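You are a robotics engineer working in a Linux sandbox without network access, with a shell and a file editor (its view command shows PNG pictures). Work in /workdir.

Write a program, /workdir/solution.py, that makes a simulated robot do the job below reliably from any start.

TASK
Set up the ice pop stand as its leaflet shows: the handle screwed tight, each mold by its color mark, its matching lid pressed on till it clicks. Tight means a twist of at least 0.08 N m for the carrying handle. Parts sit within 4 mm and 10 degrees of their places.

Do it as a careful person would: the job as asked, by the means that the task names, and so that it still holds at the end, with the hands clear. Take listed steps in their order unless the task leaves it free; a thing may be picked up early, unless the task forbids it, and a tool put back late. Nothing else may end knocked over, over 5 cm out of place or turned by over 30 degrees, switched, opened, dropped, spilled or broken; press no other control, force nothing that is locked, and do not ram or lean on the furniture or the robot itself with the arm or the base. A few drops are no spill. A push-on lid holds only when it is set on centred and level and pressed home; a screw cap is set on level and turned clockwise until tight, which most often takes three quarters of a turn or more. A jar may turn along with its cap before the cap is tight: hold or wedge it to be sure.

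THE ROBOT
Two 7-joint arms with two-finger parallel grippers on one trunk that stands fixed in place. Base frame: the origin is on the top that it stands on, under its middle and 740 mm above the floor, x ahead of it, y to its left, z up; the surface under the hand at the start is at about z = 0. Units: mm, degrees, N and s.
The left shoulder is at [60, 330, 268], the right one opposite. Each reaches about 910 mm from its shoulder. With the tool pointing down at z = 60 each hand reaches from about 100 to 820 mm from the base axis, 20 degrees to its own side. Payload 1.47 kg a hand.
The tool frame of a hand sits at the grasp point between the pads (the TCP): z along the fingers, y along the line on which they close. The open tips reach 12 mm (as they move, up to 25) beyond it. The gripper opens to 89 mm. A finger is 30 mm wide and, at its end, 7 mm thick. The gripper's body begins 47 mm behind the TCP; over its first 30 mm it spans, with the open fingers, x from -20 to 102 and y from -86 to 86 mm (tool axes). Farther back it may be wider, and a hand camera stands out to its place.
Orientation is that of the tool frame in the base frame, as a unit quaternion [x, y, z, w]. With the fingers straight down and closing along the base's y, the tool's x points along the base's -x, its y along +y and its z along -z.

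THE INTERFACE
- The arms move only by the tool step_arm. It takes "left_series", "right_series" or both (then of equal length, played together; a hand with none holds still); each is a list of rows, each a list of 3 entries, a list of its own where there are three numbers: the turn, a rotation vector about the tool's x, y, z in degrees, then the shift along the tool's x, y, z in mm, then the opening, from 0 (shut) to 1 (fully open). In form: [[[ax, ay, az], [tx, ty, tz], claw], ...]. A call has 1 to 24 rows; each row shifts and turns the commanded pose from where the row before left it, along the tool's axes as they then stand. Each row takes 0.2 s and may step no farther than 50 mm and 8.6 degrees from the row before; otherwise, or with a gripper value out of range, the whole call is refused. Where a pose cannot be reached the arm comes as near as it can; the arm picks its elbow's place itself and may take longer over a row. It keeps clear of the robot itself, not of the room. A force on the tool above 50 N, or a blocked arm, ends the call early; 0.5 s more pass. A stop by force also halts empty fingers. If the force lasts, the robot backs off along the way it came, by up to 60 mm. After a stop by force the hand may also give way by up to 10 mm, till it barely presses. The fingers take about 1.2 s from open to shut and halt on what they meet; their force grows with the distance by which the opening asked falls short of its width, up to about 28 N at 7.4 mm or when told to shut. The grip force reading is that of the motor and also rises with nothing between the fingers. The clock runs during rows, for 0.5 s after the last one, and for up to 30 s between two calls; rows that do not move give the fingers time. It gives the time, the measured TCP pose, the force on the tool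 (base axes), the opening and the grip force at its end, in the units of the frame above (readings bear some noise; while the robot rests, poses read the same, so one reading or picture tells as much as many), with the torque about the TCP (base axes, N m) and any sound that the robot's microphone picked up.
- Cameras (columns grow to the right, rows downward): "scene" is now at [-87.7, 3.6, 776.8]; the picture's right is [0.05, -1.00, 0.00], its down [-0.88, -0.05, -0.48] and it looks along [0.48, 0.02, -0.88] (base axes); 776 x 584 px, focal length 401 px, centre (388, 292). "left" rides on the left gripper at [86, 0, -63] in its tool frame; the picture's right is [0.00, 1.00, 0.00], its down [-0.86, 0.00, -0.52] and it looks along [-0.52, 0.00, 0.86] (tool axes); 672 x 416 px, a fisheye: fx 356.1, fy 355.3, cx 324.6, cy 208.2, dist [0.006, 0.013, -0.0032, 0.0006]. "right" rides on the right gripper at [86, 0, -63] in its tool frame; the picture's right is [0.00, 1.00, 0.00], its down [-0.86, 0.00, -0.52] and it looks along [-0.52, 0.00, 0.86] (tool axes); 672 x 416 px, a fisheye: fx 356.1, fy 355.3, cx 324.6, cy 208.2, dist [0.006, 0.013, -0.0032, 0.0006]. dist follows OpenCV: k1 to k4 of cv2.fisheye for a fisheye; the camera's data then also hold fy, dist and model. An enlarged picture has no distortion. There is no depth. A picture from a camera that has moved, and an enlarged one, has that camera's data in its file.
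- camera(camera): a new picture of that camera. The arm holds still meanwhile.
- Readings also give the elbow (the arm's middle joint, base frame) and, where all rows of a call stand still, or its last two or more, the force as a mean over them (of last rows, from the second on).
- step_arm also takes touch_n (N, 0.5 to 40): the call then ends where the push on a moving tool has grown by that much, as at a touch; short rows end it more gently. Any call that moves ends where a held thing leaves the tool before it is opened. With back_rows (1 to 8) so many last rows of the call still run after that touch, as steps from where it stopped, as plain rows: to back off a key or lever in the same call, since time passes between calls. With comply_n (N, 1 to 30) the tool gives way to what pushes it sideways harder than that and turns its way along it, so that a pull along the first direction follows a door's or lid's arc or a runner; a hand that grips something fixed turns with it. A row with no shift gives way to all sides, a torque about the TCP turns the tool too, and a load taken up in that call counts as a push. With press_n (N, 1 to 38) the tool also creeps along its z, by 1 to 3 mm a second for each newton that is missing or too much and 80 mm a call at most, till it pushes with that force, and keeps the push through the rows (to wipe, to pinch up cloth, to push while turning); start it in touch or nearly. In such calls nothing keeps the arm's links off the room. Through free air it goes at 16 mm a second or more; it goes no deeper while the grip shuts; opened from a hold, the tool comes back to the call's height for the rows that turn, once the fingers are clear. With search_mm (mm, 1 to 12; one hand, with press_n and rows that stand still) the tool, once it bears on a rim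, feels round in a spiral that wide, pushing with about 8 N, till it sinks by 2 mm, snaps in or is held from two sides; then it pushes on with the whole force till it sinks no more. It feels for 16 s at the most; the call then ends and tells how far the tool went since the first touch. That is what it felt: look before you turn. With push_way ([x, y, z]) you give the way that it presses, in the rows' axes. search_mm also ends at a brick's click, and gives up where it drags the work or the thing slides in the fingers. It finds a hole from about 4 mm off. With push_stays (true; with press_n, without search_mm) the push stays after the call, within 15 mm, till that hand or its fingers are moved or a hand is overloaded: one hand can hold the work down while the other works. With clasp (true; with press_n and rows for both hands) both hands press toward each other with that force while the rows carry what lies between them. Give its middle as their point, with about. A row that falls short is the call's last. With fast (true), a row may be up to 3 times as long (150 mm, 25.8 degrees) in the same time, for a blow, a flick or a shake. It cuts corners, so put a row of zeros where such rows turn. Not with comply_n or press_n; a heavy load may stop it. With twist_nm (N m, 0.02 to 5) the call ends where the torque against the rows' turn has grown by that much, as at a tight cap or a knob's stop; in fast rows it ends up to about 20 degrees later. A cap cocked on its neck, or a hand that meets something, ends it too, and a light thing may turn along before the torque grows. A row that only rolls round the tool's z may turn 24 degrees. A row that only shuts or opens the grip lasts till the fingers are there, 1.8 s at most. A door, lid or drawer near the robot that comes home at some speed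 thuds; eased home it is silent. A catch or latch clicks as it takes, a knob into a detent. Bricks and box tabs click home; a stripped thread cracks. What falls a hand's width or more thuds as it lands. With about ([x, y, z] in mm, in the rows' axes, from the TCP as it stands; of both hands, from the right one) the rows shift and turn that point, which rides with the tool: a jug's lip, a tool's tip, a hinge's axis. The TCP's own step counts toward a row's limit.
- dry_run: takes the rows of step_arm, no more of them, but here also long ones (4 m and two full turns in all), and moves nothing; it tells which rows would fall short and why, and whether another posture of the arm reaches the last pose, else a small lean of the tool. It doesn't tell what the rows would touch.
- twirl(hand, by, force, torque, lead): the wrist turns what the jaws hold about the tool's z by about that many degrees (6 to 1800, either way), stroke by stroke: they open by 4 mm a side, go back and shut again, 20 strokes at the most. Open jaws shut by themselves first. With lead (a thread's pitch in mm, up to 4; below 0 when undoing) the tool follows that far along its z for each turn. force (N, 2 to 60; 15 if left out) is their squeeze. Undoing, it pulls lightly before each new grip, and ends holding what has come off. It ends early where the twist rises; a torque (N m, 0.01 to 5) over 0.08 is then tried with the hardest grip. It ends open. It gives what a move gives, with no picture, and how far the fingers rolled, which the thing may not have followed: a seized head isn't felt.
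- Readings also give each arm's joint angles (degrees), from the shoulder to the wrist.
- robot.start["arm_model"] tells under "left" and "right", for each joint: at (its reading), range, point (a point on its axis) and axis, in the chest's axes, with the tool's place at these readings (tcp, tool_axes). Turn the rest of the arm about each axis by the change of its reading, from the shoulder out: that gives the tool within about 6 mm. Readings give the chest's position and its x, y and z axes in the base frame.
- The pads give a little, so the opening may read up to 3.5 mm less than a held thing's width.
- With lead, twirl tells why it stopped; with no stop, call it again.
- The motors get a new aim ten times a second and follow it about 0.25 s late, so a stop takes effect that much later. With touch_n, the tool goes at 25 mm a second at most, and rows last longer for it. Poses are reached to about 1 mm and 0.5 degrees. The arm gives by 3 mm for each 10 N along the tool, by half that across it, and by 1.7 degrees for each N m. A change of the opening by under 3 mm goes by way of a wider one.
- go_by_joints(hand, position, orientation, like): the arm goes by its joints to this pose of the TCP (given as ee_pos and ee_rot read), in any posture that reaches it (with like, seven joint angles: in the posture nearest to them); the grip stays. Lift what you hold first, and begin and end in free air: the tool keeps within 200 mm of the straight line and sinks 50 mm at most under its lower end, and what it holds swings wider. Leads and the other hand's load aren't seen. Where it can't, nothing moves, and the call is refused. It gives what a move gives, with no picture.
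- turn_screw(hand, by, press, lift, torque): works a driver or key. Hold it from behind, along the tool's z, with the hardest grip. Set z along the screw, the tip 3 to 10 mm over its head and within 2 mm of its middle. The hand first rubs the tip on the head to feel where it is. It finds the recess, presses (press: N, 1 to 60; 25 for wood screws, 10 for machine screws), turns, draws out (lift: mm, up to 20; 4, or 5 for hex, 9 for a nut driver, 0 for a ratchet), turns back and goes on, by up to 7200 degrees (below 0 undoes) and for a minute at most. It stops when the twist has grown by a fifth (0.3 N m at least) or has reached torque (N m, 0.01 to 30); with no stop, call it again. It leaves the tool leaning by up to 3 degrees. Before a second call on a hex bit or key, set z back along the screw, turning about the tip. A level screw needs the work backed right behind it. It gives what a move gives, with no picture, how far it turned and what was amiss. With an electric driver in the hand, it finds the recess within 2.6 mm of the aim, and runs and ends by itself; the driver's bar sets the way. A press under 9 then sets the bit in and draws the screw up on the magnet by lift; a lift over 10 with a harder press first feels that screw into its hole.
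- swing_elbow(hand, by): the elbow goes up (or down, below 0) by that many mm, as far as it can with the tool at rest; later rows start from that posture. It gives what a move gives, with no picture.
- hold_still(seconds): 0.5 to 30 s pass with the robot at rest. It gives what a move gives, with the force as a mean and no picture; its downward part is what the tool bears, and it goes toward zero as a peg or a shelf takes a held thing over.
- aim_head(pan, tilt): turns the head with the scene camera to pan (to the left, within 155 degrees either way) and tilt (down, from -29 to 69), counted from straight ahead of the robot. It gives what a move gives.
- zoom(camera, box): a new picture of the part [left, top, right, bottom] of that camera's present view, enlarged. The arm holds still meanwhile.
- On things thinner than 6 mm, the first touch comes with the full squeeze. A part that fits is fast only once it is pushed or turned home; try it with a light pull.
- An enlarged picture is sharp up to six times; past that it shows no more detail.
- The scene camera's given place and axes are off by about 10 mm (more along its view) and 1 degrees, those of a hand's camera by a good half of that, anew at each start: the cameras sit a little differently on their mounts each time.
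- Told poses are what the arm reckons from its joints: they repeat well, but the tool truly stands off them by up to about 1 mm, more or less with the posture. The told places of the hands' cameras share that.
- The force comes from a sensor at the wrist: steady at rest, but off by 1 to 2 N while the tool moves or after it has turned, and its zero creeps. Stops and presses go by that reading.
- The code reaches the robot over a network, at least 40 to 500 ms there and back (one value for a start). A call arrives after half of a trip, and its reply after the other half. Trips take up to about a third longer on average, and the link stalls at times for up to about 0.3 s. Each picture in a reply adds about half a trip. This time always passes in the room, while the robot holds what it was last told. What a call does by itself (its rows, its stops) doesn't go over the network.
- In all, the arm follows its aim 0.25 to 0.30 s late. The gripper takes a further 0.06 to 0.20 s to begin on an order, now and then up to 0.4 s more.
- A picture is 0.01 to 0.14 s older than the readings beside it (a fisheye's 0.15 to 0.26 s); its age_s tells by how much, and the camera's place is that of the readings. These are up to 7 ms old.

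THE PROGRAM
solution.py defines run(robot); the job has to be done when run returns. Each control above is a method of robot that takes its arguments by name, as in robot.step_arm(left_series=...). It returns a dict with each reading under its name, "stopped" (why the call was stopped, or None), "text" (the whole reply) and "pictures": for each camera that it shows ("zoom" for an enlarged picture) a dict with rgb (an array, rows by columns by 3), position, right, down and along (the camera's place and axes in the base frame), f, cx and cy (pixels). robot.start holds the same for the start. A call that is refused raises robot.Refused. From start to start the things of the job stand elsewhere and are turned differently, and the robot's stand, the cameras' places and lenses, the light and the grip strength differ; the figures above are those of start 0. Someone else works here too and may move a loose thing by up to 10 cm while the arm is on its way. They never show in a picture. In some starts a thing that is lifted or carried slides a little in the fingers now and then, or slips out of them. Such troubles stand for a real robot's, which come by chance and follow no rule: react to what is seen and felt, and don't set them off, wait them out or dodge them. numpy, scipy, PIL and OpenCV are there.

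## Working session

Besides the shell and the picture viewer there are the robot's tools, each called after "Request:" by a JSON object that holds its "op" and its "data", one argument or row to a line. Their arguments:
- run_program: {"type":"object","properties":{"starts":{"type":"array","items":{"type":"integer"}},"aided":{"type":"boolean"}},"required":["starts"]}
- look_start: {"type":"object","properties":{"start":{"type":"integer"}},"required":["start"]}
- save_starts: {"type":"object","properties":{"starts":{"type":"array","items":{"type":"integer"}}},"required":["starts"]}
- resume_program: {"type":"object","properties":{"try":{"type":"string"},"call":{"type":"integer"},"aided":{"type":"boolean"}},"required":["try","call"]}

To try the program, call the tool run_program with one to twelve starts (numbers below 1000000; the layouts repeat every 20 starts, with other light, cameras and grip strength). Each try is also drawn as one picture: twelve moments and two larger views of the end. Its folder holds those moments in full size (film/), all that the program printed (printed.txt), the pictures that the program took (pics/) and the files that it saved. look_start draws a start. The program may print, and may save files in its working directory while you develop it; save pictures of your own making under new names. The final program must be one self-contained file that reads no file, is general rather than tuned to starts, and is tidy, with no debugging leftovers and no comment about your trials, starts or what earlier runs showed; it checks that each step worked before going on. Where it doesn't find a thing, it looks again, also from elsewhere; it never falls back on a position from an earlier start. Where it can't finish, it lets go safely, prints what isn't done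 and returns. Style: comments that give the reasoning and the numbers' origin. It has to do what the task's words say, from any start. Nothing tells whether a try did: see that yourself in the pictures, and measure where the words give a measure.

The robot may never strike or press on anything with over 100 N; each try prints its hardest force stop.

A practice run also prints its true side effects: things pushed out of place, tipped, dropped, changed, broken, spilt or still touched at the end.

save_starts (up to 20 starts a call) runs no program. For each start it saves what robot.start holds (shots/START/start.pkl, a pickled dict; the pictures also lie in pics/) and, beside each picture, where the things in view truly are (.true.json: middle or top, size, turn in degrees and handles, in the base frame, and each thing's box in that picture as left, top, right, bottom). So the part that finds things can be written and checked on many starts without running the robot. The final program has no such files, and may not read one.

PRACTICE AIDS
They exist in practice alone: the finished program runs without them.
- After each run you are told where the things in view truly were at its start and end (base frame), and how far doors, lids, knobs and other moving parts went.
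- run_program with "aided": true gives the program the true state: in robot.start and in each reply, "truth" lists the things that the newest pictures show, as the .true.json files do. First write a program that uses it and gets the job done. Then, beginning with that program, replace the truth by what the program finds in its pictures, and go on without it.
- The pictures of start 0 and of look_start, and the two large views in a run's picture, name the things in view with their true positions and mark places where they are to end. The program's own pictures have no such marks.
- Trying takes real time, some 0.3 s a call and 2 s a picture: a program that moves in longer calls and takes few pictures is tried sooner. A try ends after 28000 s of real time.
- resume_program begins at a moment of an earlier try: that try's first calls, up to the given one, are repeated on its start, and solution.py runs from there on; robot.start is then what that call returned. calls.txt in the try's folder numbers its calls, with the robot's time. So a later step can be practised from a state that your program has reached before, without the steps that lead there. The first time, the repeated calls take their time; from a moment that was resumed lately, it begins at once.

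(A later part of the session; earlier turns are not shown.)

```bash
cd /workdir; cat src/40_arm.py src/50_rig.py
```

```text
# ---------------------------------------------------------------------------
# The robot: its arms' joints and bodies, its moves and its cameras
# ---------------------------------------------------------------------------

FULLY_OPEN = 88.7
PAD_MIDDLE = 8.0        # along the tool's z
CAMERA_IN_TOOL = np.array([86.0, 0.0, -63.0])
CAMERA_PITCH = 31.2     # between the tool's z and the camera's view


class Trouble(Exception):
    """A step did not work out."""


def fingertip(opening):
    """How far the tips reach beyond the TCP: 26 mm at most, as the fingers swing on 55 mm links."""
    return 26 - 55 + np.sqrt(55 ** 2 - (opening / 2 - 9.5) ** 2)


def hand_boxes(opening):
    """The hand in the tool's frame, as measured in pictures from the other hand; pads first."""
    half, tip = opening / 2, fingertip(opening)
    finger = [box((-16, 16), (half, half + 7), (tip - 40, tip)),
              box((-8, 8), (half, half + 13), (tip - 50, tip - 9)),
              shift(0, half + 15, tip - 43) @ turn(x=-40) @ box((-7, 7), (0, 44), (-20, 0)),
              box((-7, 7), (0, min(half + 50, 86)), (-85, -47))]
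    body = [box((-20, 28), (-51, 51), (-80, -47)), box((-28, 32), (-51, 51), (-112, -80)),
            box((-37, 37), (-51, 51), (-150, -112)),
            box((-56, -34), (-17, 17), (-118, -81)),    # plug housing
            box((70, 108), (-16, 16), (-99, -60)),      # camera
            box((30, 95), (-16, 16), (-127, -92)),      # its bracket
            box((-42, 42), (-42, 42), (-290, -150))]    # last link of the arm
    return np.array([turn(z=side) @ part for part in finger for side in (0, 180)] + body)


def viewpoint(point, yaw, slant, away):
    """The tool pose whose camera looks at a point from so far away, slanting from the vertical."""
    pose = pointing_down(yaw, slant - CAMERA_PITCH)
    sight = turn(y=-CAMERA_PITCH)[:3, 2]
    return shift(*point) @ pose @ shift(*-(CAMERA_IN_TOOL + away * sight))


class Camera:
    """A camera with what has been learned of it: its white and its mount's error."""

    def __init__(self, robot, name, picture, mount):
        self.robot, self.name = robot, name
        self.white, self.error = white_of(picture["rgb"]), np.zeros(6)
        self.first, self.first_mount = View(picture, mount[:3, :3], self.white, self.error), mount

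    def take(self, mount, hands, points=None):
        """A view; given points, it is enlarged to the part of the picture that holds them."""
        if points is None:
            picture = self.robot.camera(camera=self.name)["pictures"][self.name]
        else:
            self.first.correct(self.error)
            uv = self.first.project(carry(self.first_mount @ inverse(mount), points))
            size = np.array(self.first.image.shape[1::-1])
            low = np.clip(uv.min(0) - 8, 0, size - 80)
            high = np.clip(uv.max(0) + 8, low + 70, size - 1)
            reply = self.robot.zoom(camera=self.name, box=[int(v) for v in (*low, *high)])
            picture = reply["pictures"]["zoom"]
        return View(picture, mount[:3, :3], self.white, self.error, hands)


class Arm:
    """One arm: its readings, what it holds, and a model of its joints."""

    def __init__(self, start, side):
        self.side, self.sign = side, 1 if side == "left" else -1
        self.load = None            # the part that it holds,
        self.hold = None            # that part's pose in the tool's frame,
        self.held_width = None      # and the opening that it is held with
        self.read(start)
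        self.opening = self.width   # as last asked for
        model = start["arm_model"][side]
        chest = shift(*start["chest position"])
        chest[:3, :3] = np.transpose(start["chest axes"])
        self.zero, self.range = np.array(model["at"]), np.array(model["range"])
        self.range[3, 1] -= 3       # before the elbow's own stop, the forearm meets the upper arm
        self.points = carry(chest, model["point"])
        self.axes = model["axis"] @ chest[:3, :3].T
        self.axes /= np.linalg.norm(self.axes, axis=1)[:, None]
        self.tool = chest @ shift(*model["tcp"]) @ turn(*rotation_vector(np.transpose(model["tool_axes"])))
        self.twists = np.zeros((7, 4, 4))
        self.twists[:, :3, :3] = np.cross(np.eye(3), self.axes[:, None])
        self.twists[:, :3, 3] = np.cross(self.points, self.axes)
        # At rest the hand is out at its side, clear of the other arm and of the head's view.
        self.rest = shift(400, 420 * self.sign, 320) @ pointing_down(135 * self.sign)
        self.rest_joints = self.solve(self.rest, np.array([-15.0, -25, 0, 125, 0, 80, -60]))

    def read(self, reply):
        self.pose = shift(*reply[f"{self.side}_ee_pos"])
        self.pose[:3, :3] = Rotation.from_quat(reply[f"{self.side}_ee_rot"]).as_matrix()
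        self.joints = np.array(reply[f"{self.side}_joint angles"])
        self.width = reply[f"{self.side}_grip_width"]
        self.force = np.array(reply[f"{self.side}_wrist_force"])
        if self.load:
            self.load.pose = self.pose @ self.hold

    def forward(self, joints):
        """The tool's pose, and a point on each joint's axis and that axis."""
        angles = np.radians(joints - self.zero)[:, None, None]
        turns = np.eye(4) + np.sin(angles) * self.twists + (1 - np.cos(angles)) * self.twists @ self.twists
        chain = np.array(list(itertools.accumulate(turns, np.matmul)))
        points = np.einsum("jik,jk->ji", chain[:, :3, :3], self.points) + chain[:, :3, 3]
        return chain[-1] @ self.tool, points, np.einsum("jik,jk->ji", chain[:, :3, :3], self.axes)

    def solve(self, goal, joints):
        """Joint angles for a pose by least steps from the given ones, as the robot takes them."""
        for _ in range(40):
            tool, points, axes = self.forward(joints)
            turning = cv2.Rodrigues(goal[:3, :3] @ tool[:3, :3].T)[0].ravel()
            miss = np.append((goal[:3, 3] - tool[:3, 3]) / 300, turning)    # 300 mm weigh as a radian
            if np.abs(miss).max() < 2e-3:
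                return joints
            slopes = np.vstack([np.cross(axes, tool[:3, 3] - points).T / 300, axes.T])
            step = slopes.T @ np.linalg.solve(slopes @ slopes.T + 1e-3 * np.eye(6), miss)
            joints = joints + np.degrees(step) * min(1, 0.3 / np.abs(step).max())
        return None

    def follow(self, poses, joints, spare):
        """The joint angles along a path; None if one jumps or runs to within spare of its limit."""
        track = []
        for pose in poses:
            after = self.solve(pose, joints)
            if after is None or np.abs(after - joints).max() > 25:
                return None
            room = [np.minimum(q - self.range[:, 0], self.range[:, 1] - q) for q in (joints, after)]
            if ((room[1] < spare) & (room[1] < room[0] - 0.3)).any():
                return None
            track.append(after)
            joints = after
        return track

    def can_go(self, corners):
        """Whether the arm, as it stands, can go on from corner to corner."""
        return bool(self.follow(stepped(self.pose, corners, 8), self.joints, spare=2.0))

    def at_ease(self, joints):
        """Whether a posture leaves good ways on: the wrist bent its usual way, since it can flip over
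        where it is straight, and the elbow not swung in toward the head's pole."""
        return joints[5] > 18 and self.sign * self.forward(joints)[1][3, 1] > 210

    def links(self, joints):
        """Boxes round the upper arm, the forearm and the wrist."""
        tool, points, _ = self.forward(joints)
        shoulder, elbow, wrist = points[[1, 3, 5]]
        return [beam(shoulder, elbow, 65), beam(elbow, wrist, 60), beam(wrist, carry(tool, (0, 0, -247)), 50)]

    def bones(self, joints):
        """Points along the arm's middle line, link by link from its column to the back of its hand."""
        tool, points, _ = self.forward(joints)
        knots = np.array([points[1] * (1, 1, 0), *points[[1, 3, 5]], *carry(tool, ((0, 0, -247), (0, 0, -180)))])
        return np.linspace(knots[:-1], knots[1:], 8, axis=1)

    def hand(self):
        """Boxes round the hand as it stands."""
        return list(self.pose @ hand_boxes(self.width))


SPARE_JOINTS = np.array([12, 12, 12, 8, 12, 12, 16])    # degrees that plans leave for corrections
ARMS_APART = 178.0      # the robot holds an arm back at 155 to 190 mm from the other's middle line,
COLUMN_APART = 150.0    # and its wrist at about this far from its own column's


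class Rig:
    """Both arms and the three cameras, with moves that keep clear of all that is known."""

    def __init__(self, robot):
        self.robot = robot
        self.arms = [Arm(robot.start, side) for side in ("left", "right")]
        self.cameras = {arm.side: Camera(robot, arm.side, robot.start["pictures"][arm.side], arm.pose)
                        for arm in self.arms}
        self.parts = []
        self.fixtures = []  # boxes round the rack
        self.backdrop = []  # and round the leaflet and the wall; these are wide of the mark, so they hide nothing
        self.boards = []    # and round the boards, which only fingertips and dragged parts come near
        self.barred = []    # where an arm fell short: (arm, pose)
        self.clicks = 0     # how many the microphone has picked up
        self.call("aim_head", pan=0.0, tilt=62.0)   # the middle of the work is then mid-picture
        self.cameras["scene"] = Camera(robot, "scene", robot.camera(camera="scene")["pictures"]["scene"], np.eye(4))

    def other(self, arm):
        return self.arms[arm is self.arms[0]]

    def call(self, control, **arguments):
        try:
            reply = getattr(self.robot, control)(**arguments)
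        except self.robot.Refused as refusal:
            raise Trouble(f"{control} was refused: {refusal}") from None
        for arm in self.arms:
            arm.read(reply)
        self.clicks += bool(re.search("heard:.*(snap|click)", reply["text"]))
        return reply

    def look(self, arm=None, points=None):
        """A view from a hand's camera or, without an arm, from the head."""
        hands = [part for each in self.arms for part in each.hand()]
        if arm is None:
            links = [part for each in self.arms for part in each.links(each.joints)]
            return self.cameras["scene"].take(np.eye(4), hands + links, points)
        return self.cameras[arm.side].take(arm.pose, arm.hand()[:6] + self.other(arm).hand(), points)

    # -- Keeping clear

    def things(self, but=()):
        """Boxes round the known things."""
        return self.fixtures + [solid for part in self.parts if part.pose is not None and part not in but
                                for solid in part.pose @ part.solid]

    def hand_room(self, poses, opening, but=(), load=None, floor=None):
        """The least gap between a hand at these poses, with its load's boxes, and the things.

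        Given a floor, the fingers may reach down to it; else they too stay above the clutter.
        """
        hand = np.array(poses)[:, None] @ hand_boxes(opening)
        things = self.things(but) + self.backdrop + TRUNK
        room = min(gap(hand, things), gap(hand if floor is None else hand[:, 4:], CLUTTER))
        if floor is not None and (lowest(hand) < floor or gap(hand[:, :4], self.boards) < 0):
            return -1.0
        if load is not None:
            room = min(room, gap(np.array(poses)[:, None] @ load, things))
        return room

    def arm_room(self, arm, poses, track, other_pose=None, other_joints=None):
        """The least gap between an arm along a path and the other arm, or its links and the things."""
        other = self.other(arm)
        if other_pose is None:
            other_pose, other_joints = other.pose, other.joints
        links = np.array([arm.links(joints) for joints in track])
        hand = np.array(poses)[:, None] @ hand_boxes(arm.width)
        other_hand = list(other_pose @ hand_boxes(other.width))
        # The joint model is good to 6 mm, and the robot's elbow strays some more from its guess.
        return min(gap(links, other_hand + self.things([arm.load]) + self.backdrop) - 15,
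                   gap(hand, other.links(other_joints)) - 15, gap(hand, other_hand),
                   self.elbow_room(arm, track, other_joints))

    def elbow_room(self, arm, track, other_joints):
        """How far an arm stays from where the robot would hold it back, from itself or the other one."""
        bones, others = np.array([arm.bones(joints) for joints in track]), self.other(arm).bones(other_joints)
        return min(cdist(bones.reshape(-1, 3), others.reshape(-1, 3)).min() - ARMS_APART,
                   cdist(bones[:, 3:].reshape(-1, 3), bones[0, 0]).min() - COLUMN_APART)

    def reach(self, arm, poses):
        """The joint angles along these poses when the arm comes to them from its rest, with the
        other one at its own; or None."""
        if any(who is arm and distance(pose, barred) < 25 and misturn(pose, barred) < 4
               for who, barred in self.barred for pose in poses):
            return None
        for extra_roll in (0, 360, -360):
            track = arm.follow(self.leg(arm.rest, poses[0], extra_roll), arm.rest_joints, spare=SPARE_JOINTS)
            track = track and arm.follow(poses, track[-1], spare=SPARE_JOINTS)
            if track and self.elbow_room(arm, track, self.other(arm).rest_joints) > 3:
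                return track
        return None

    @staticmethod
    def leg(start, goal, extra_roll):
        """A straight way in rows of at most 40 mm and 8 degrees."""
        fine = glide(start, goal, (0.05,), extra_roll)[0]
        count = max(1, int(np.ceil(20 * max(distance(start, fine) / 40, misturn(start, fine) / 8))))
        return list(glide(start, goal, np.arange(1, count + 1) / count, extra_roll))

    def route(self, arm, goal, onward=()):
        """Poses that take a hand to a goal in free air: straight, or else up, across and down.
        The arm arrives in a posture from which it can go onward."""
        load = arm.hold @ arm.load.solid if arm.load else None

        def room(poses):
            return self.hand_room(poses, max(arm.width, arm.opening), [arm.load], load)

        # No more room is asked for on the way than there is at its ends.
        wanted = min(18.0, room([arm.pose]) - 1, room([goal]) - 1)
        apart = min(3.0, self.arm_room(arm, [arm.pose], [arm.joints]) - 2)
        aside = np.array([340.0, 240 * arm.sign, 340])
        best = -np.inf, None
        for height, turn_aside in ((0, None), (220, None), (280, None), (350, None), (300, 0), (300, 1)):
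            first, last = raised(arm.pose, height), raised(goal, height)
            for extra_roll in (0, 360, -360):
                if turn_aside is None:
                    across = self.leg(first, last, extra_roll)
                else:   # All turning is done before or after a stop out at the arm's own side.
                    via = (first, last)[turn_aside].copy()
                    via[:3, 3] = aside
                    across = (self.leg(first, via, extra_roll * turn_aside)
                              + self.leg(via, last, extra_roll * (1 - turn_aside)))
                poses = (stepped(arm.pose, [first], 30) if distance(arm.pose, first) else []) + across
                poses += stepped(last, [goal], 30) if distance(last, goal) else []
                track = arm.follow(poses, arm.joints, spare=5.0)
                if track and arm.follow([goal, *stepped(goal, onward, 20)], track[-1], spare=5.0):
                    spare = min(room(stepped(arm.pose, poses, 15, 5)) - wanted,
                                self.arm_room(arm, poses, track) - apart)
                    if spare >= 0:
                        return poses
                    best = max(best, (spare, poses), key=lambda item: item[0])
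                    break
        if best[0] < min(0.0, 5 - wanted):
            raise Trouble(f"the {arm.side} arm has no clear way")
        return best[1]

    # -- Moving

    def play(self, arm, poses, **options):
        """Play poses as rows, and a still one so that a picture finds the arm at rest.

        Gives the last reply; only a touch that was asked for may end the rows early.
        """
        poses = list(poses) + ([] if options else [poses[-1]])
        for begin in range(0, len(poses), 24):
            rows, before = [], arm.pose
            for pose in poses[begin:begin + 24]:
                step = inverse(before) @ pose
                turning = rotation_vector(step)
                turning *= min(1.0, 8.55 / (np.linalg.norm(turning) + 1e-9))
                rows.append([turning.tolist(), step[:3, 3].tolist(), min(1.0, arm.opening / FULLY_OPEN)])
                before = before @ shift(*step[:3, 3]) @ turn(*turning)
            reply = self.call("step_arm", **{f"{arm.side}_series": rows}, **options)
            self.check_load(arm)
            if options and reply["stopped"]:
                break
            if not options and (distance(arm.pose, before) > 6 or misturn(arm.pose, before) > 4):
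                self.barred.append((arm, poses[-1]))
                raise Trouble(f"the {arm.side} arm fell short")
        return reply

    def check_load(self, arm):
        """Fingers that have shut further get time to shut fully, which shows that they are empty."""
        if arm.load and arm.width < max(1.5, arm.held_width - 2):
            self.call("hold_still", seconds=1.0)
            arm.held_width = arm.width
            if arm.width < 1.5:
                part, arm.load = arm.load, None
                part.pose = None
                self.grip(arm, 12.0)    # till it opens, the robot goes on reporting the loss
                raise Trouble(f"the {part.name} slipped out of the {arm.side} hand")

    def move(self, arm, *corners):
        """Straight from corner to corner."""
        self.play(arm, stepped(arm.pose, corners, 20))

    def feel(self, arm, *corners, force=6.0, stride=5.0):
        """The same, slowly, till a touch; gives how far from the last corner that ended."""
        self.play(arm, stepped(arm.pose, corners, stride), touch_n=force)
        return distance(arm.pose, corners[-1])

    def ease(self, arm, *corners):
        """Slowly through a tight place where nothing should touch."""
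        if self.feel(arm, *corners) > 4:
            raise Trouble(f"something is in the way of the {arm.side} hand")

    def free_way(self, arm, goal, onward):
        """A route; if the joints have wandered too far for one, the arm first goes to its rest."""
        try:
            return self.route(arm, goal, onward)
        except Trouble:
            self.retire(arm, always=True)
            return self.route(arm, goal, onward)

    def travel(self, arm, goal, *onward):
        self.play(arm, self.free_way(arm, goal, onward))

    def rehearse(self, arm, way):
        """Whether the robot, which keeps wide of its own body, would let an arm go to a way and along it."""
        self.retire(self.other(arm))
        try:
            poses = self.free_way(arm, way[0], way[1:]) + way[1:]
            poses = poses[::-1][::1 + len(poses) // 24][::-1]
            steps = [inverse(before) @ after for before, after in zip([arm.pose] + poses, poses)]
            rows = [[rotation_vector(step).tolist(), step[:3, 3].tolist(), 0.6] for step in steps]
            return f"{arm.side} hand would fall short" not in self.robot.dry_run(**{f"{arm.side}_series": rows})
        except (Trouble, self.robot.Refused):
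            return False

    def grip(self, arm, opening):
        arm.opening = opening
        self.call("step_arm", **{f"{arm.side}_series": [[[0, 0, 0], [0, 0, 0], min(1.0, opening / FULLY_OPEN)]]})

    def retire(self, arm, always=False):
        """Take an arm to its rest, and its elbow back up if it has wandered."""
        if distance(arm.pose, arm.rest) > 10:
            try:
                poses = self.route(arm, arm.rest)
            except Trouble:     # too wound up for a straight way: up over everything, then by the joints
                clear = [shift(0, side * arm.sign) @ raised(arm.pose, z) for z in (330, 270) for side in (0, 100)]
                clear = [pose for pose in clear if arm.can_go([pose])]
                if not clear:
                    raise
                poses = stepped(arm.pose, clear[:1], 20)
            self.play(arm, poses)
        if np.abs(arm.joints - arm.rest_joints).max() > (3 if always else 12):
            self.call("go_by_joints", hand=arm.side, position=arm.rest[:3, 3].tolist(), like=arm.rest_joints.tolist(),
                      orientation=Rotation.from_matrix(arm.rest[:3, :3]).as_quat().tolist())
```

```bash
cd /workdir; sed -n 1,260p src/60_survey.py
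```

```text
# ---------------------------------------------------------------------------
# Finding things
# ---------------------------------------------------------------------------

WORK_AREA = (90.0, 600.0), (-440.0, 440.0)
WIDE_AREA = (-60.0, 720.0), (-620.0, 620.0)     # as far as a hand can pick something up
CERTAIN = 0.8   # support that ends a search
SURE = 0.6      # support of a fit that is believed: wrong ones mostly get under 0.4
FAIR = 0.52     # just over what a mold gets that has slid along its own length
LIKELY = 0.4    # enough where there is other evidence, or where a closer look will follow
FLAT = (3, 3, 0.3, 0.1, 0.1, 3)     # spread of a thing that can only slide on what it stands on
LYING = (5, 5, 1, 0.1, 0.1, 6)      # the same, where less is known
ANYHOW = (5, 5, 5, 8, 8, 8)
# How parts come to rest, as turns about their z and then their y; the usual way first.
RESTING = {"mold": ((0, -88.6), (90, -87.3), (0, 0), (0, 180)),
           "lid": ((0, 77), (0, 103), (90, 70), (90, 109)),
           "handle": ((0, 0), (0, 86))}


def resting(part, spot, way, yaw):
    """A part that rests in one of its ways with its middle over a spot of the ground."""
    pose = turn(z=yaw) @ turn(y=way[1]) @ turn(z=way[0]) @ shift(z=-MIDDLES[part.kind])
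    return shift(*spot) @ shift(z=-carry(pose, np.concatenate(part.shape))[:, 2].min()) @ pose


def turned(part, pose, *change):
    """A part's pose turned about its middle by a rotation vector in the base's axes."""
    return nudge(pose, np.array([0, 0, 0, *change]), part.middle(pose))


def attitudes(step):
    """Turns that point z every way, about so many degrees apart."""
    return [turn(z=yaw) @ turn(y=tilt) for tilt in range(0, 181, step)
            for yaw in np.arange(0, 360, step / max(np.sin(np.radians(tilt)), 0.01))]


def corners_of(part, margin, pose=None):
    """Points round a part, to enlarge a picture to."""
    cube = grid(1, 1, 1, 1)
    points = np.concatenate([carry(solid, cube) for solid in (part.pose if pose is None else pose) @ part.solid])
    return (points[:, None] + margin * cube).reshape(-1, 3)


class Survey(Rig):
    """Knows where the parts are."""

    def __init__(self, robot):
        super().__init__(robot)
        self.stand, self.handle = Part("stand", "any"), Part("handle", None)
        self.molds = {colour: Part("mold", colour) for colour in LEAFLET_ORDER}
        self.lids = {colour: Part("lid", colour) for colour in LEAFLET_ORDER}
        self.parts = [self.stand, self.handle, *self.molds.values(), *self.lids.values()]
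        self.seats = {}     # each colour's row and column in the stand
        self.rack = None
        self.first_looks = {}   # each area as the head saw it before anything was touched
        self.surveys = 0
        self.in_doubt = False   # whether things may have moved since the last look round

    def assembly(self):
        """The stand and what is fitted to it."""
        return [self.stand] + [part for part in self.parts if part.fitted]

    def shift_stand(self, motion):
        for part in self.assembly():
            part.pose = motion @ part.pose

    def base_of(self, part):
        """What a part is fitted to."""
        return self.molds[part.colour] if part.kind == "lid" else self.stand

    def seat(self, part):
        """The part's pose when it is fitted, but for half turns."""
        if part.kind == "mold":
            row, column = self.seats[part.colour]
            return self.stand.pose @ shift(row * SLOT_ROW, column * SEAT_PITCH, MOLD_LENGTH - SLOT_DEPTH)
        return self.base_of(part).pose

    def finder(self, part, views, least_seen=0.0):
        return Finder(views, part.shape, part.colour, self.things([part]), least_seen)

    def overview(self, area=WORK_AREA):
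        """An area as the head sees it, with the arms out of the way."""
        for arm in sorted(self.arms, key=lambda arm: -arm.sign * arm.pose[1, 3]):
            self.retire(arm)
        return self.look(None, np.array(list(itertools.product(*area, (0, 100)))))

    def close_views(self, points, count, part):
        """Views of some points round a part from the empty hands: from directions that are at
        least 35 degrees apart and in which little is in the way."""
        middle, options, views = (points.min(0) + points.max(0)) / 2, [], []
        probes, things = middle + grid(15, 30, 30) + (0, 0, 12), self.things([part]) + self.backdrop + TRUNK
        for arm, slant, yaw in itertools.product(self.arms, (30, 10, 45), (0, 45, 90, 135, 180, 240, 300)):
            goal = viewpoint(middle, yaw * arm.sign, slant, 290)
            hidden = blocked(carry(goal, CAMERA_IN_TOOL), probes, things).mean()
            options.append((hidden + 0.15 * (arm.sign * middle[1] < 0) + abs(slant - 30) / 400, arm, goal))
        for _, arm, goal in sorted(options, key=lambda option: option[0]):
            sight = carry(goal, CAMERA_IN_TOOL) - middle
            if (len(views) < count and not arm.load
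                    and all(angle_between(sight, view.origin - middle) > 35 for view in views)
                    and self.hand_room([goal], FULLY_OPEN) > 25 and self.reach(arm, [goal])):
                self.retire(self.other(arm))
                with contextlib.suppress(Trouble):
                    self.travel(arm, goal)
                    if arm.opening < FULLY_OPEN:    # shut fingers are in the middle of the picture
                        self.grip(arm, FULLY_OPEN)
                    views.append(self.look(arm, points))
        return views

    def side_view(self, helper, part):
        """A held part as the other hand sees it from its end of the stand: one view, or none."""
        for swing, slant in itertools.product((0, 20, -20, 40, -40, 55, -55), (60, 45)):
            goal = viewpoint(part.middle(), heading(self.stand.pose) - 90 * helper.sign + swing, slant, 340)
            track = self.hand_room([goal], helper.width) > 25 and self.reach(helper, [goal])
            if track and self.arm_room(helper, [goal], track) > 20:
                with contextlib.suppress(Trouble):
                    self.travel(helper, goal)
                    view = self.look(helper, corners_of(part, 35))
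                    self.retire(helper)
                    return [view]
        return []

    # -- The first look

    def survey(self):
        for part in self.parts:
            part.pose = None
        for arm in self.arms:
            self.grip(arm, FULLY_OPEN)
        scene = self.overview()
        self.surveys += 1   # after one that went wrong, a hand looks for the stand instead of the head
        nearer = [] if self.surveys % 2 else self.close_views(grid(200, 200, 200) + (270, 0, 0), 1, self.stand)
        self.stand.pose = self.find_stand((nearer or [scene])[0])
        self.find_rack([scene])
        views = [view for arm in self.arms for view in self.calibrate_hand(arm)]
        scene = self.overview()
        self.calibrate_head(scene)
        self.first_looks = {area: self.overview(area) for area in (WORK_AREA, WIDE_AREA)}
        self.read_marks(views)
        self.find_rack(views + [scene])
        for mold in self.molds.values():
            self.find_mold(mold, views + [scene])
        self.find_handle(views + [scene])

    def find_stand(self, view):
        seeds = [shift(*spot) @ turn(z=yaw) for spot in grid(60, 120, 180) + (270, 0, STAND_TOP)
                 for yaw in range(-90, 90, 5)]
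        support, pose = Finder([view], SHAPES["stand"], "any").scan(seeds, grid(5, 30, 30), 5, (5, 5, 20, 0.1, 0.1, 3))
        if support < SURE:
            raise Trouble("the stand was not found")
        # The scale tells the head's error, not the stand's height: back along the line of sight.
        sight = pose[:3, 3] - view.origin
        return shift(*(view.origin + sight * (STAND_TOP - view.origin[2]) / sight[2])) @ turn(z=heading(pose))

    def sighting(self, view):
        """The stand as one view shows it whose camera may be off: (support, pose)."""
        seeds = [self.stand.pose @ shift(z=up) @ turn(z=yaw) for yaw in (-2, 0, 2) for up in range(-24, 25, 8)]
        return self.finder(self.stand, [view]).best(seeds, grid(3, 48, 48), 3, (10, 10, 15, 1.5, 1.5, 2), tries=4)

    def calibrate_hand(self, arm):
        """Look at the marks from near and far and from three sides to learn the mount's error.

        The handle isn't found yet, so only over the stand does the hand go below its height.
        """
        views, sightings = [], []
        for yaw, slant, away in ((180, 30, 290), (90, 35, 260), (0, 31, 165), (0, 5, 270), (135, 20, 330)):
            goal = viewpoint(self.stand.pose[:3, 3], yaw * arm.sign, slant, away)
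            if len(views) < 4 and self.hand_room([goal], arm.width) > 20 and self.reach(arm, [goal]):
                self.travel(arm, goal)
                view = self.look(arm)
                support, pose = self.sighting(view)
                if support > 0.7:
                    views.append(view)
                    sightings.append(pose)
        self.retire(arm)
        if len(views) < 3:
            raise Trouble(f"the {arm.side} camera did not find the stand")
        # The second hand is tied to the first one's result, so that the two agree.
        spread = (30, 30, 0.3, 3) if arm is self.arms[0] else (0.7, 0.7, 0.3, 0.3)
        error, pose, slack = calibrate(views, sightings, self.stand.pose, spread)
        if slack > 1.2:
            raise Trouble("the stand moved while it was looked at")
        self.cameras[arm.side].error, self.stand.pose = error, pose
        return views

    def calibrate_head(self, view):
        support, pose = self.sighting(view)
        if support < SURE:
            raise Trouble("the head did not find the stand")
        self.cameras["scene"].error = calibrate([view], [pose], self.stand.pose, (0.3, 0.3, 0.3, 0.2))[0]

    def read_marks(self, views):
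        """Give each colour the seat whose mark shows it best."""
        score = np.zeros((6, 6))
        for view in views:
            shares = view.shares()
            for seat, (row, column) in enumerate(SEATS):
                points = carry(self.stand.pose, grid(2, 2, 12) + (row * MARK_ROW, column * SEAT_PITCH, 0))
                uv = view.project(points)[None]
                seen = view.shows(uv) & ~blocked(view.origin, points, self.things([self.stand]) + view.hands)
                score[:, seat] += [np.mean(sample(shares[colour], uv) * seen) for colour in LEAFLET_ORDER]
        seats = linear_sum_assignment(-score)[1]
        if score[range(6), seats].min() < 1.0:
            raise Trouble("the stand's marks could not be read")
        self.seats = {colour: SEATS[seat] for colour, seat in zip(LEAFLET_ORDER, seats)}

    def place_rack(self, pose):
        self.rack, self.fixtures = pose, [pose @ plate for plate in RACK_PLATES]

    def find_rack(self, views):
        """Find the rack by the six lids' plates, and then each lid in it."""
        plates = Finder(views[-1:], [SHAPES["lid"][0] + (x, y, 0) for x, y in RACK_PLACES], "any")
        seeds = [shift(*spot) @ turn(z=yaw) for spot in grid(60, 120, 120) + (400, 0, RACK_TOP) for yaw in (-8, 0, 8)]
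        support, pose = plates.scan(seeds, grid(4, 32, 32), 4, (5, 5, 0.1, 0.1, 0.1, 4))
        if support < LIKELY:
            raise Trouble("the rack was not found")
        self.place_rack(pose)
        self.backdrop, self.boards = [pose @ LEAFLET, pose @ WALL], [pose @ board for board in BOARDS]
        places = [self.rack @ shift(x, y) for x, y in RACK_PLACES]
        for lid in self.lids.values():
            lid.pose = None
        for lid in self.lids.values():
            support, pose = self.finder(lid, views).best(places, grid(2, 6, 6), 2, (4, 4, 0.5, 0.5, 0.5, 4), tries=1)
            lid.pose = pose if support > LIKELY else None

    def ground(self, area, step):
        """A map of points on what a part could lie on: the stand, the rack, or else a board."""
        x, y = np.meshgrid(np.arange(*area[0], step), np.arange(*area[1], step), indexing="ij")
        points = np.stack([x, y, np.full_like(x, BOARD_TOP)], -1)
        for solid, top in ((self.stand.pose @ self.stand.solid[0], STAND_TOP), (self.rack @ RACK, RACK_TOP)):
            points[(np.abs(carry(inverse(solid), points)[..., :2]) < 1).all(-1), 2] = top
        return points

    def spots(self, part, view, area):
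        """Places on the ground where a view shows a part's colour, or has changed."""
        points = self.ground(area, 4.0) + (0, 0, 15)
        uv = view.project(points)
        amount = view.shows(uv)
        if part.colour:     # all but the colour of its twin, which is known
            for solid in self.things([part, self.stand])[len(self.fixtures):] + view.hands:
                amount &= ~blocked(view.origin, points.reshape(-1, 3), [grown(solid, 4)]).reshape(amount.shape)
            amount = amount * sample(view.likeness(part.colour, 1.0), uv)
        if view.fresh is not None:
            amount = amount * np.maximum(sample(view.fresh, uv), 0.35 if part.colour else 0)
        return patches(amount, points, 6 if part.colour else 12) - (0, 0, 15)

    def candidates(self, part, views, spots, ways, within=28):
        """Poses at which views may show a part at rest near some spots: the best at each place,
        the best first."""
        step, twist = (4.0, 12) if part.colour else (3.0, 8)
        # Upright, the handle looks the same from all sides and the others after a half turn.
        upright_yaws = range(0, 180, twist) if part.colour else (0,)
        shapes = [resting(part, (0, 0, 0), way, yaw) for way in ways
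                  for yaw in (range(0, 360, twist) if way[1] % 180 else upright_yaws)]
        spots = spots[views[-1].shows(views[-1].project(spots))]
        seeds = [shift(*spot) @ shape for spot in spots for shape in shapes]
        found = self.finder(part, views).search(seeds, grid(step, within, within), step)
        return distinct(found, 6, part.middle(np.eye(4)))

    def find_mold(self, mold, views):
        """Look for a mold on its flat side; the last view is the head's. From afar its taper
```

```bash
cd /workdir; sed -n 260,481p src/60_survey.py
```

```text
        """Look for a mold on its flat side; the last view is the head's. From afar its taper
        hardly shows, so it is tried both ways round."""
        found = self.candidates(mold, views[-1:], self.spots(mold, views[-1], WORK_AREA), RESTING["mold"][:1])
        seeds = [turned(mold, pose, 0, 0, yaw) for pose in found[:2] for yaw in (0, 180)]
        if seeds:
            mold.found(*self.finder(mold, views).best(seeds, grid(2, 8, 8), 2, LYING, tries=4), LIKELY)

    def find_handle(self, views):
        """Look for the upright handle everywhere in front of the leaflet. The head's view counts
        as much as all the hands' views, in which the fingers may hide it."""
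        handle, fits = self.handle, []
        spots = [spot for spot in self.ground(WORK_AREA, 28.0).reshape(-1, 3)
                 if gap(shift(*spot) @ handle.solid, self.backdrop) > 0]
        for seed in self.candidates(handle, views[-1:], np.array(spots), RESTING["handle"][:1], 14):
            from_head, pose = self.finder(handle, views[-1:]).best([seed], grid(2, 8, 8), 2, LYING)
            from_all, pose = self.finder(handle, views).fit(pose, LYING)
            fits.append(((from_head + from_all) / 2, pose))
        handle.found(*max(fits, key=lambda fit: fit[0]), FAIR)

    # -- Looking again

    def sight(self, part, views, spread, needed=SURE):
        """Bring a part's pose up to date; tells whether it is still about where it was."""
        frame, finder = shift(*part.middle()), self.finder(part, views)
        support, pose = finder.fit(part.pose, spread, frame)
        if support < 0.75:
            seeds = [turned(part, part.pose, 0, 0, yaw) for yaw in (-8, -4, 0, 4, 8)]
            other_support, other = finder.best(seeds, grid(2, 12, 12), 2, spread, frame)
            if other_support > support + 0.05:
                support, pose = other_support, other
        if support < needed:
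            return False
        if part is self.stand:
            self.shift_stand(pose @ inverse(part.pose))
        part.pose = pose
        return True

    def in_place(self, part, views):
        """Whether views, or else closer ones from elsewhere, show a part within 4 mm and 6 degrees
        of its seat. If not, its pose is what they do show."""
        seat = self.seat(part)
        for again in (False, True):
            part.pose = seat
            if again:
                views = self.close_views(corners_of(part, 30), 2, part)
            if not self.sight(part, views, (1.5, 1.5, 1.5, 2, 2, 2), LIKELY):
                part.pose = None
            elif distance(part.pose, seat) < 4 and angle_between(part.pose[:3, 2], seat[:3, 2]) < 6:
                part.pose = seat
                return True
        return False

    def pin_to_stand(self, view):
        """Shift a view's camera so that it shows the slots where the stand is held to be. What it
        then measures near the stand is free of the errors of arm and mount."""
        support, pose = Finder([view], SLOTS, None, self.things([self.stand])).fit(
            self.stand.pose, (2, 2, 0.1, 0.1, 0.1, 0.5), reach=2.5)
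        if support < SURE:
            raise Trouble("the stand is not where it was")
        view.origin = view.origin - (pose - self.stand.pose)[:3, 3]

    def sight_load(self, arm, views):
        """Measure how a held part sits: between the pads it slides and swivels, but stays centred."""
        part, pads = arm.load, arm.pose @ shift(z=PAD_MIDDLE)
        finder, spread = self.finder(part, views), (2, 0.7, 2, 3, 4, 3)
        support, pose = finder.fit(part.pose, spread, pads)
        if support < 0.75:
            seeds = [pads @ turn(y=swivel) @ inverse(pads) @ part.pose for swivel in range(-45, 46, 5)]
            other_support, other = finder.best(seeds, grid(2, x=20, z=24) @ pads[:3, :3].T, 2, spread, pads, tries=3)
            if other_support > support + 0.05:
                support, pose = other_support, other
        if support < LIKELY:
            raise Trouble(f"the {part.name} is not seen in the {arm.side} hand")
        part.pose, arm.hold = pose, inverse(arm.pose) @ pose

    def follow(self, group, frame, view):
        """How a group of parts that stand on one thing has slid, as a motion; None if it is not seen."""
        shape = [carry(inverse(frame) @ part.pose, points) for part in group if part.colour for points in part.shape]
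        colours = {part.colour for part in group if part.colour}
        finder = Finder([view], shape, colours.pop() if len(colours) == 1 else "any")
        support, pose = finder.fit(frame, FLAT)
        if support < 0.7:   # one place off, two thirds of it may fit
            seeds = [shift(*spot) @ frame @ turn(z=yaw) for spot in grid(52, 104, 104) for yaw in range(-50, 51, 5)]
            support, pose = max((support, pose), finder.scan(seeds, grid(4, 28, 28), 4, FLAT), key=lambda fit: fit[0])
        return pose @ inverse(frame) if support > FAIR else None

    def look_round(self):
        """See anew where everything is. A loose part that is not where it was counts as lost."""
        scene = self.overview()
        motion = self.follow(self.assembly(), self.stand.pose, scene)
        for view in self.close_views(corners_of(self.stand, 100), 2, self.stand) if motion is None else ():
            motion = self.follow(self.assembly(), self.stand.pose, view) if motion is None else motion
        if motion is None:
            raise Trouble("the stand was not found")
        self.shift_stand(motion)
        loose = [part for part in self.parts if part not in self.assembly() + [arm.load for arm in self.arms]
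                 and part.pose is not None]
        racked = [part for part in loose if part.kind == "lid" and gap(part.pose @ part.solid, self.rack @ RACK) < -20]
        motion = self.follow(racked, self.rack, scene) if racked else None
        if motion is not None:
            self.place_rack(motion @ self.rack)
            for lid in racked:
                lid.pose = motion @ lid.pose
        for part in loose:
            known = part.pose
            if not self.sight(part, [scene], FLAT, FAIR):
                part.hint, part.pose = known, None
                if part.kind == "mold":
                    self.find_mold(part, [scene])
            elif distance(part.pose, known) < 6:    # the head is no surer than that
                part.pose = known
        self.in_doubt = False

    def could_be(self, part, pose):
        """Whether a pose is above the table and leaves room for the other parts: a mold can pass for
        its lid, and the other way round. A lid's plug and stick don't count, as they go into a mold."""
        others = [solid for other in self.parts[1:] if other is not part and other.pose is not None
                  for solid in other.pose @ other.solid[:2]]
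        return lowest(pose @ part.solid) > -8 and gap(pose @ part.solid[:2], others + self.backdrop[1:]) > -8

    def best_of(self, part, fits):
        return max([(0.0, None)] + [fit for fit in fits if self.could_be(part, fit[1])], key=lambda fit: fit[0])

    def fit_handle(self, views, near):
        """The handle, however it lies near a point: (support, pose).

        Gleams and shadows along its thin shaft catch a fit that begins a few mm off. So the knob
        is found first, and the shaft is swung about that, coarsely and then finely.
        """
        things, pieces, pivot = self.things([self.handle]), self.handle.shape, shift(z=KNOB_MIDDLE)
        seeds = [shift(*spot) for spot in grid(36, 108, 108, 72) + (*near[:2], 102)]
        found = KnobFinder(views, BALL, None, things).search(seeds, grid(4, 18, 18, 18), 4)
        seeds = [ball @ attitude @ inverse(pivot) for ball in distinct(found, 6)
                 for attitude in attitudes(8) if (ball @ attitude @ inverse(pivot))[2, 3] > -5]
        fits = []
        for _, pose in Finder(views, pieces[1:2], None, things).search(seeds, grid(3, 3, 3, 3), 4)[:4]:
            _, pose = Finder(views, pieces[2:], None, things).best(
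                [pose], grid(1.5, 6, 6, 6), 1.5, (3, 3, 3, 1, 1, 1), pose @ pivot)
            seeds = [pose @ pivot @ turn(*swing) @ inverse(pivot) for swing in grid(1, 7, 7)]
            fits.append(self.finder(self.handle, views, least_seen=0.5).best(
                seeds, grid(1, 1, 1, 1), 1, np.ones(6), pose @ pivot, tries=6))
        return self.best_of(self.handle, fits)

    def fit_coloured(self, part, views, guess, eye):
        """A mold or lid, however it lies near a guess that was made from an eye: (support, pose)."""
        middle, half = part.middle(guess), shift(z=MIDDLES[part.kind])
        finder = self.finder(part, views, least_seen=0.5)

        def refined(seeds, within):
            """The best fit near some seeds, and the same end for end, which has much the same outline."""
            fit = finder.best(seeds, grid(3, within, within, within), 3, ANYHOW, tries=5)
            flipped = [fit[1] @ half @ turn(y=180) @ shift(z=along) @ inverse(half) for along in range(-30, 31, 15)]
            return [fit, finder.best(flipped, grid(3, 9, 9, 9), 3, ANYHOW)]

        # If it lies on something, it is nearer to the eye than was thought, or one end of it is.
        sight = (eye - middle) / np.linalg.norm(eye - middle)
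        seeds = [shift(*(nearer * sight)) @ turned(part, guess, *(tilt * np.cross(guess[:3, 2], sight)))
                 for nearer in range(-18, 64, 9) for tilt in range(-32, 33, 8)]
        fits = [finder.fit(guess, ANYHOW)] + refined(seeds, 9)
        if self.best_of(part, fits)[0] <= CERTAIN:
            seeds = [shift(*middle) @ attitude @ turn(z=roll) @ inverse(half)
                     for attitude in attitudes(18) for roll in range(0, 180, 45)]
            found = (pose for _, pose in finder.search(seeds, grid(7, 35, 35, 35), 7) if self.could_be(part, pose))
            seeds = [turned(part, pose, *change) for pose in itertools.islice(found, 6) for change in grid(9, 9, 9, 9)]
            fits += refined(seeds + [guess], 6)
        return self.best_of(part, fits)

    def locate(self, part, guess, eye):
        """Go and look at a part that may have been seen from an eye: (support, pose)."""
        views = self.close_views(part.middle(guess) + grid(85, 85, 85, 85), 3, part)
        if len(views) < 2:
            return 0.0, None
        return self.fit_coloured(part, views, guess, eye) if part.colour else self.fit_handle(views, part.middle(guess))

    def lookouts(self, part):
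        """Views to seek a lost part in, each with its area: from the head, which knows what has
        changed, then, if it has a colour to tell it by, from the hands, which see what the head can't."""
        for area in (WORK_AREA, WIDE_AREA):
            yield self.overview(area).compare(self.first_looks[area]), area
        for y in (0, 260, -260) if part.colour else ():
            for view in self.close_views(grid(170, 170, 170) + (330, y, 0), 2, part):
                yield view, WIDE_AREA

    def guesses(self, part, view, area):
        """Poses of a lost part that are worth a closer look, the likeliest first."""
        def fitting(poses, needed):
            fits = [self.finder(part, [view], least_seen=0.5).fit(pose, ANYHOW) for pose in poses if pose is not None]
            return [pose for support, pose in sorted(fits, key=lambda fit: -fit[0])
                    if support > needed and self.could_be(part, pose)]

        # It may have dropped into its seat, or back to where it came from.
        yield from fitting([self.seat(part), part.home], SURE)
        spots = self.spots(part, view, area)
        found = fitting(self.candidates(part, [view], spots, RESTING[part.kind]), 0.25)
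        yield from found[:1]
        # Wedged or half hidden, it fits no way of resting, but it still shows as a patch.
        yield from (resting(part, spot, RESTING[part.kind][0], 0) for spot in spots[:1 if part.colour else 3])
        yield from found[1:2]

    def leads(self, part):
        """All guesses at a lost part, each with the eye that it was seen from."""
        if part.hint is not None:
            yield part.hint, part.middle(part.hint) + (0, 0, 500)
        for view, area in self.lookouts(part):
            yield from ((guess, view.origin) for guess in self.guesses(part, view, area))
        for spot in () if part.colour else sorted(grid(160, 160, 320) + (310, 0, 0), key=lambda spot: abs(spot[1])):
            yield shift(*spot) @ shift(z=-30), None     # the whole table, bit by bit

    def hunt(self, part):
        """Find a lost part, however it lies."""
        tried, best = [], (0.0, None)
        for guess, eye in self.leads(part):
            if all(np.linalg.norm(part.middle(guess) - spot) > 25 for spot in tried):
                tried.append(part.middle(guess))
                best = max(best, self.locate(part, guess, eye), key=lambda fit: fit[0])
                if best[0] > (SURE if part.colour else CERTAIN - 0.1):   # without a colour, stray edges can mislead
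                    break
        if best[0] <= FAIR:
            part.searches += 1
            raise Trouble(f"the {part.name} was not found")
        part.pose, part.hint = best[1], None
```

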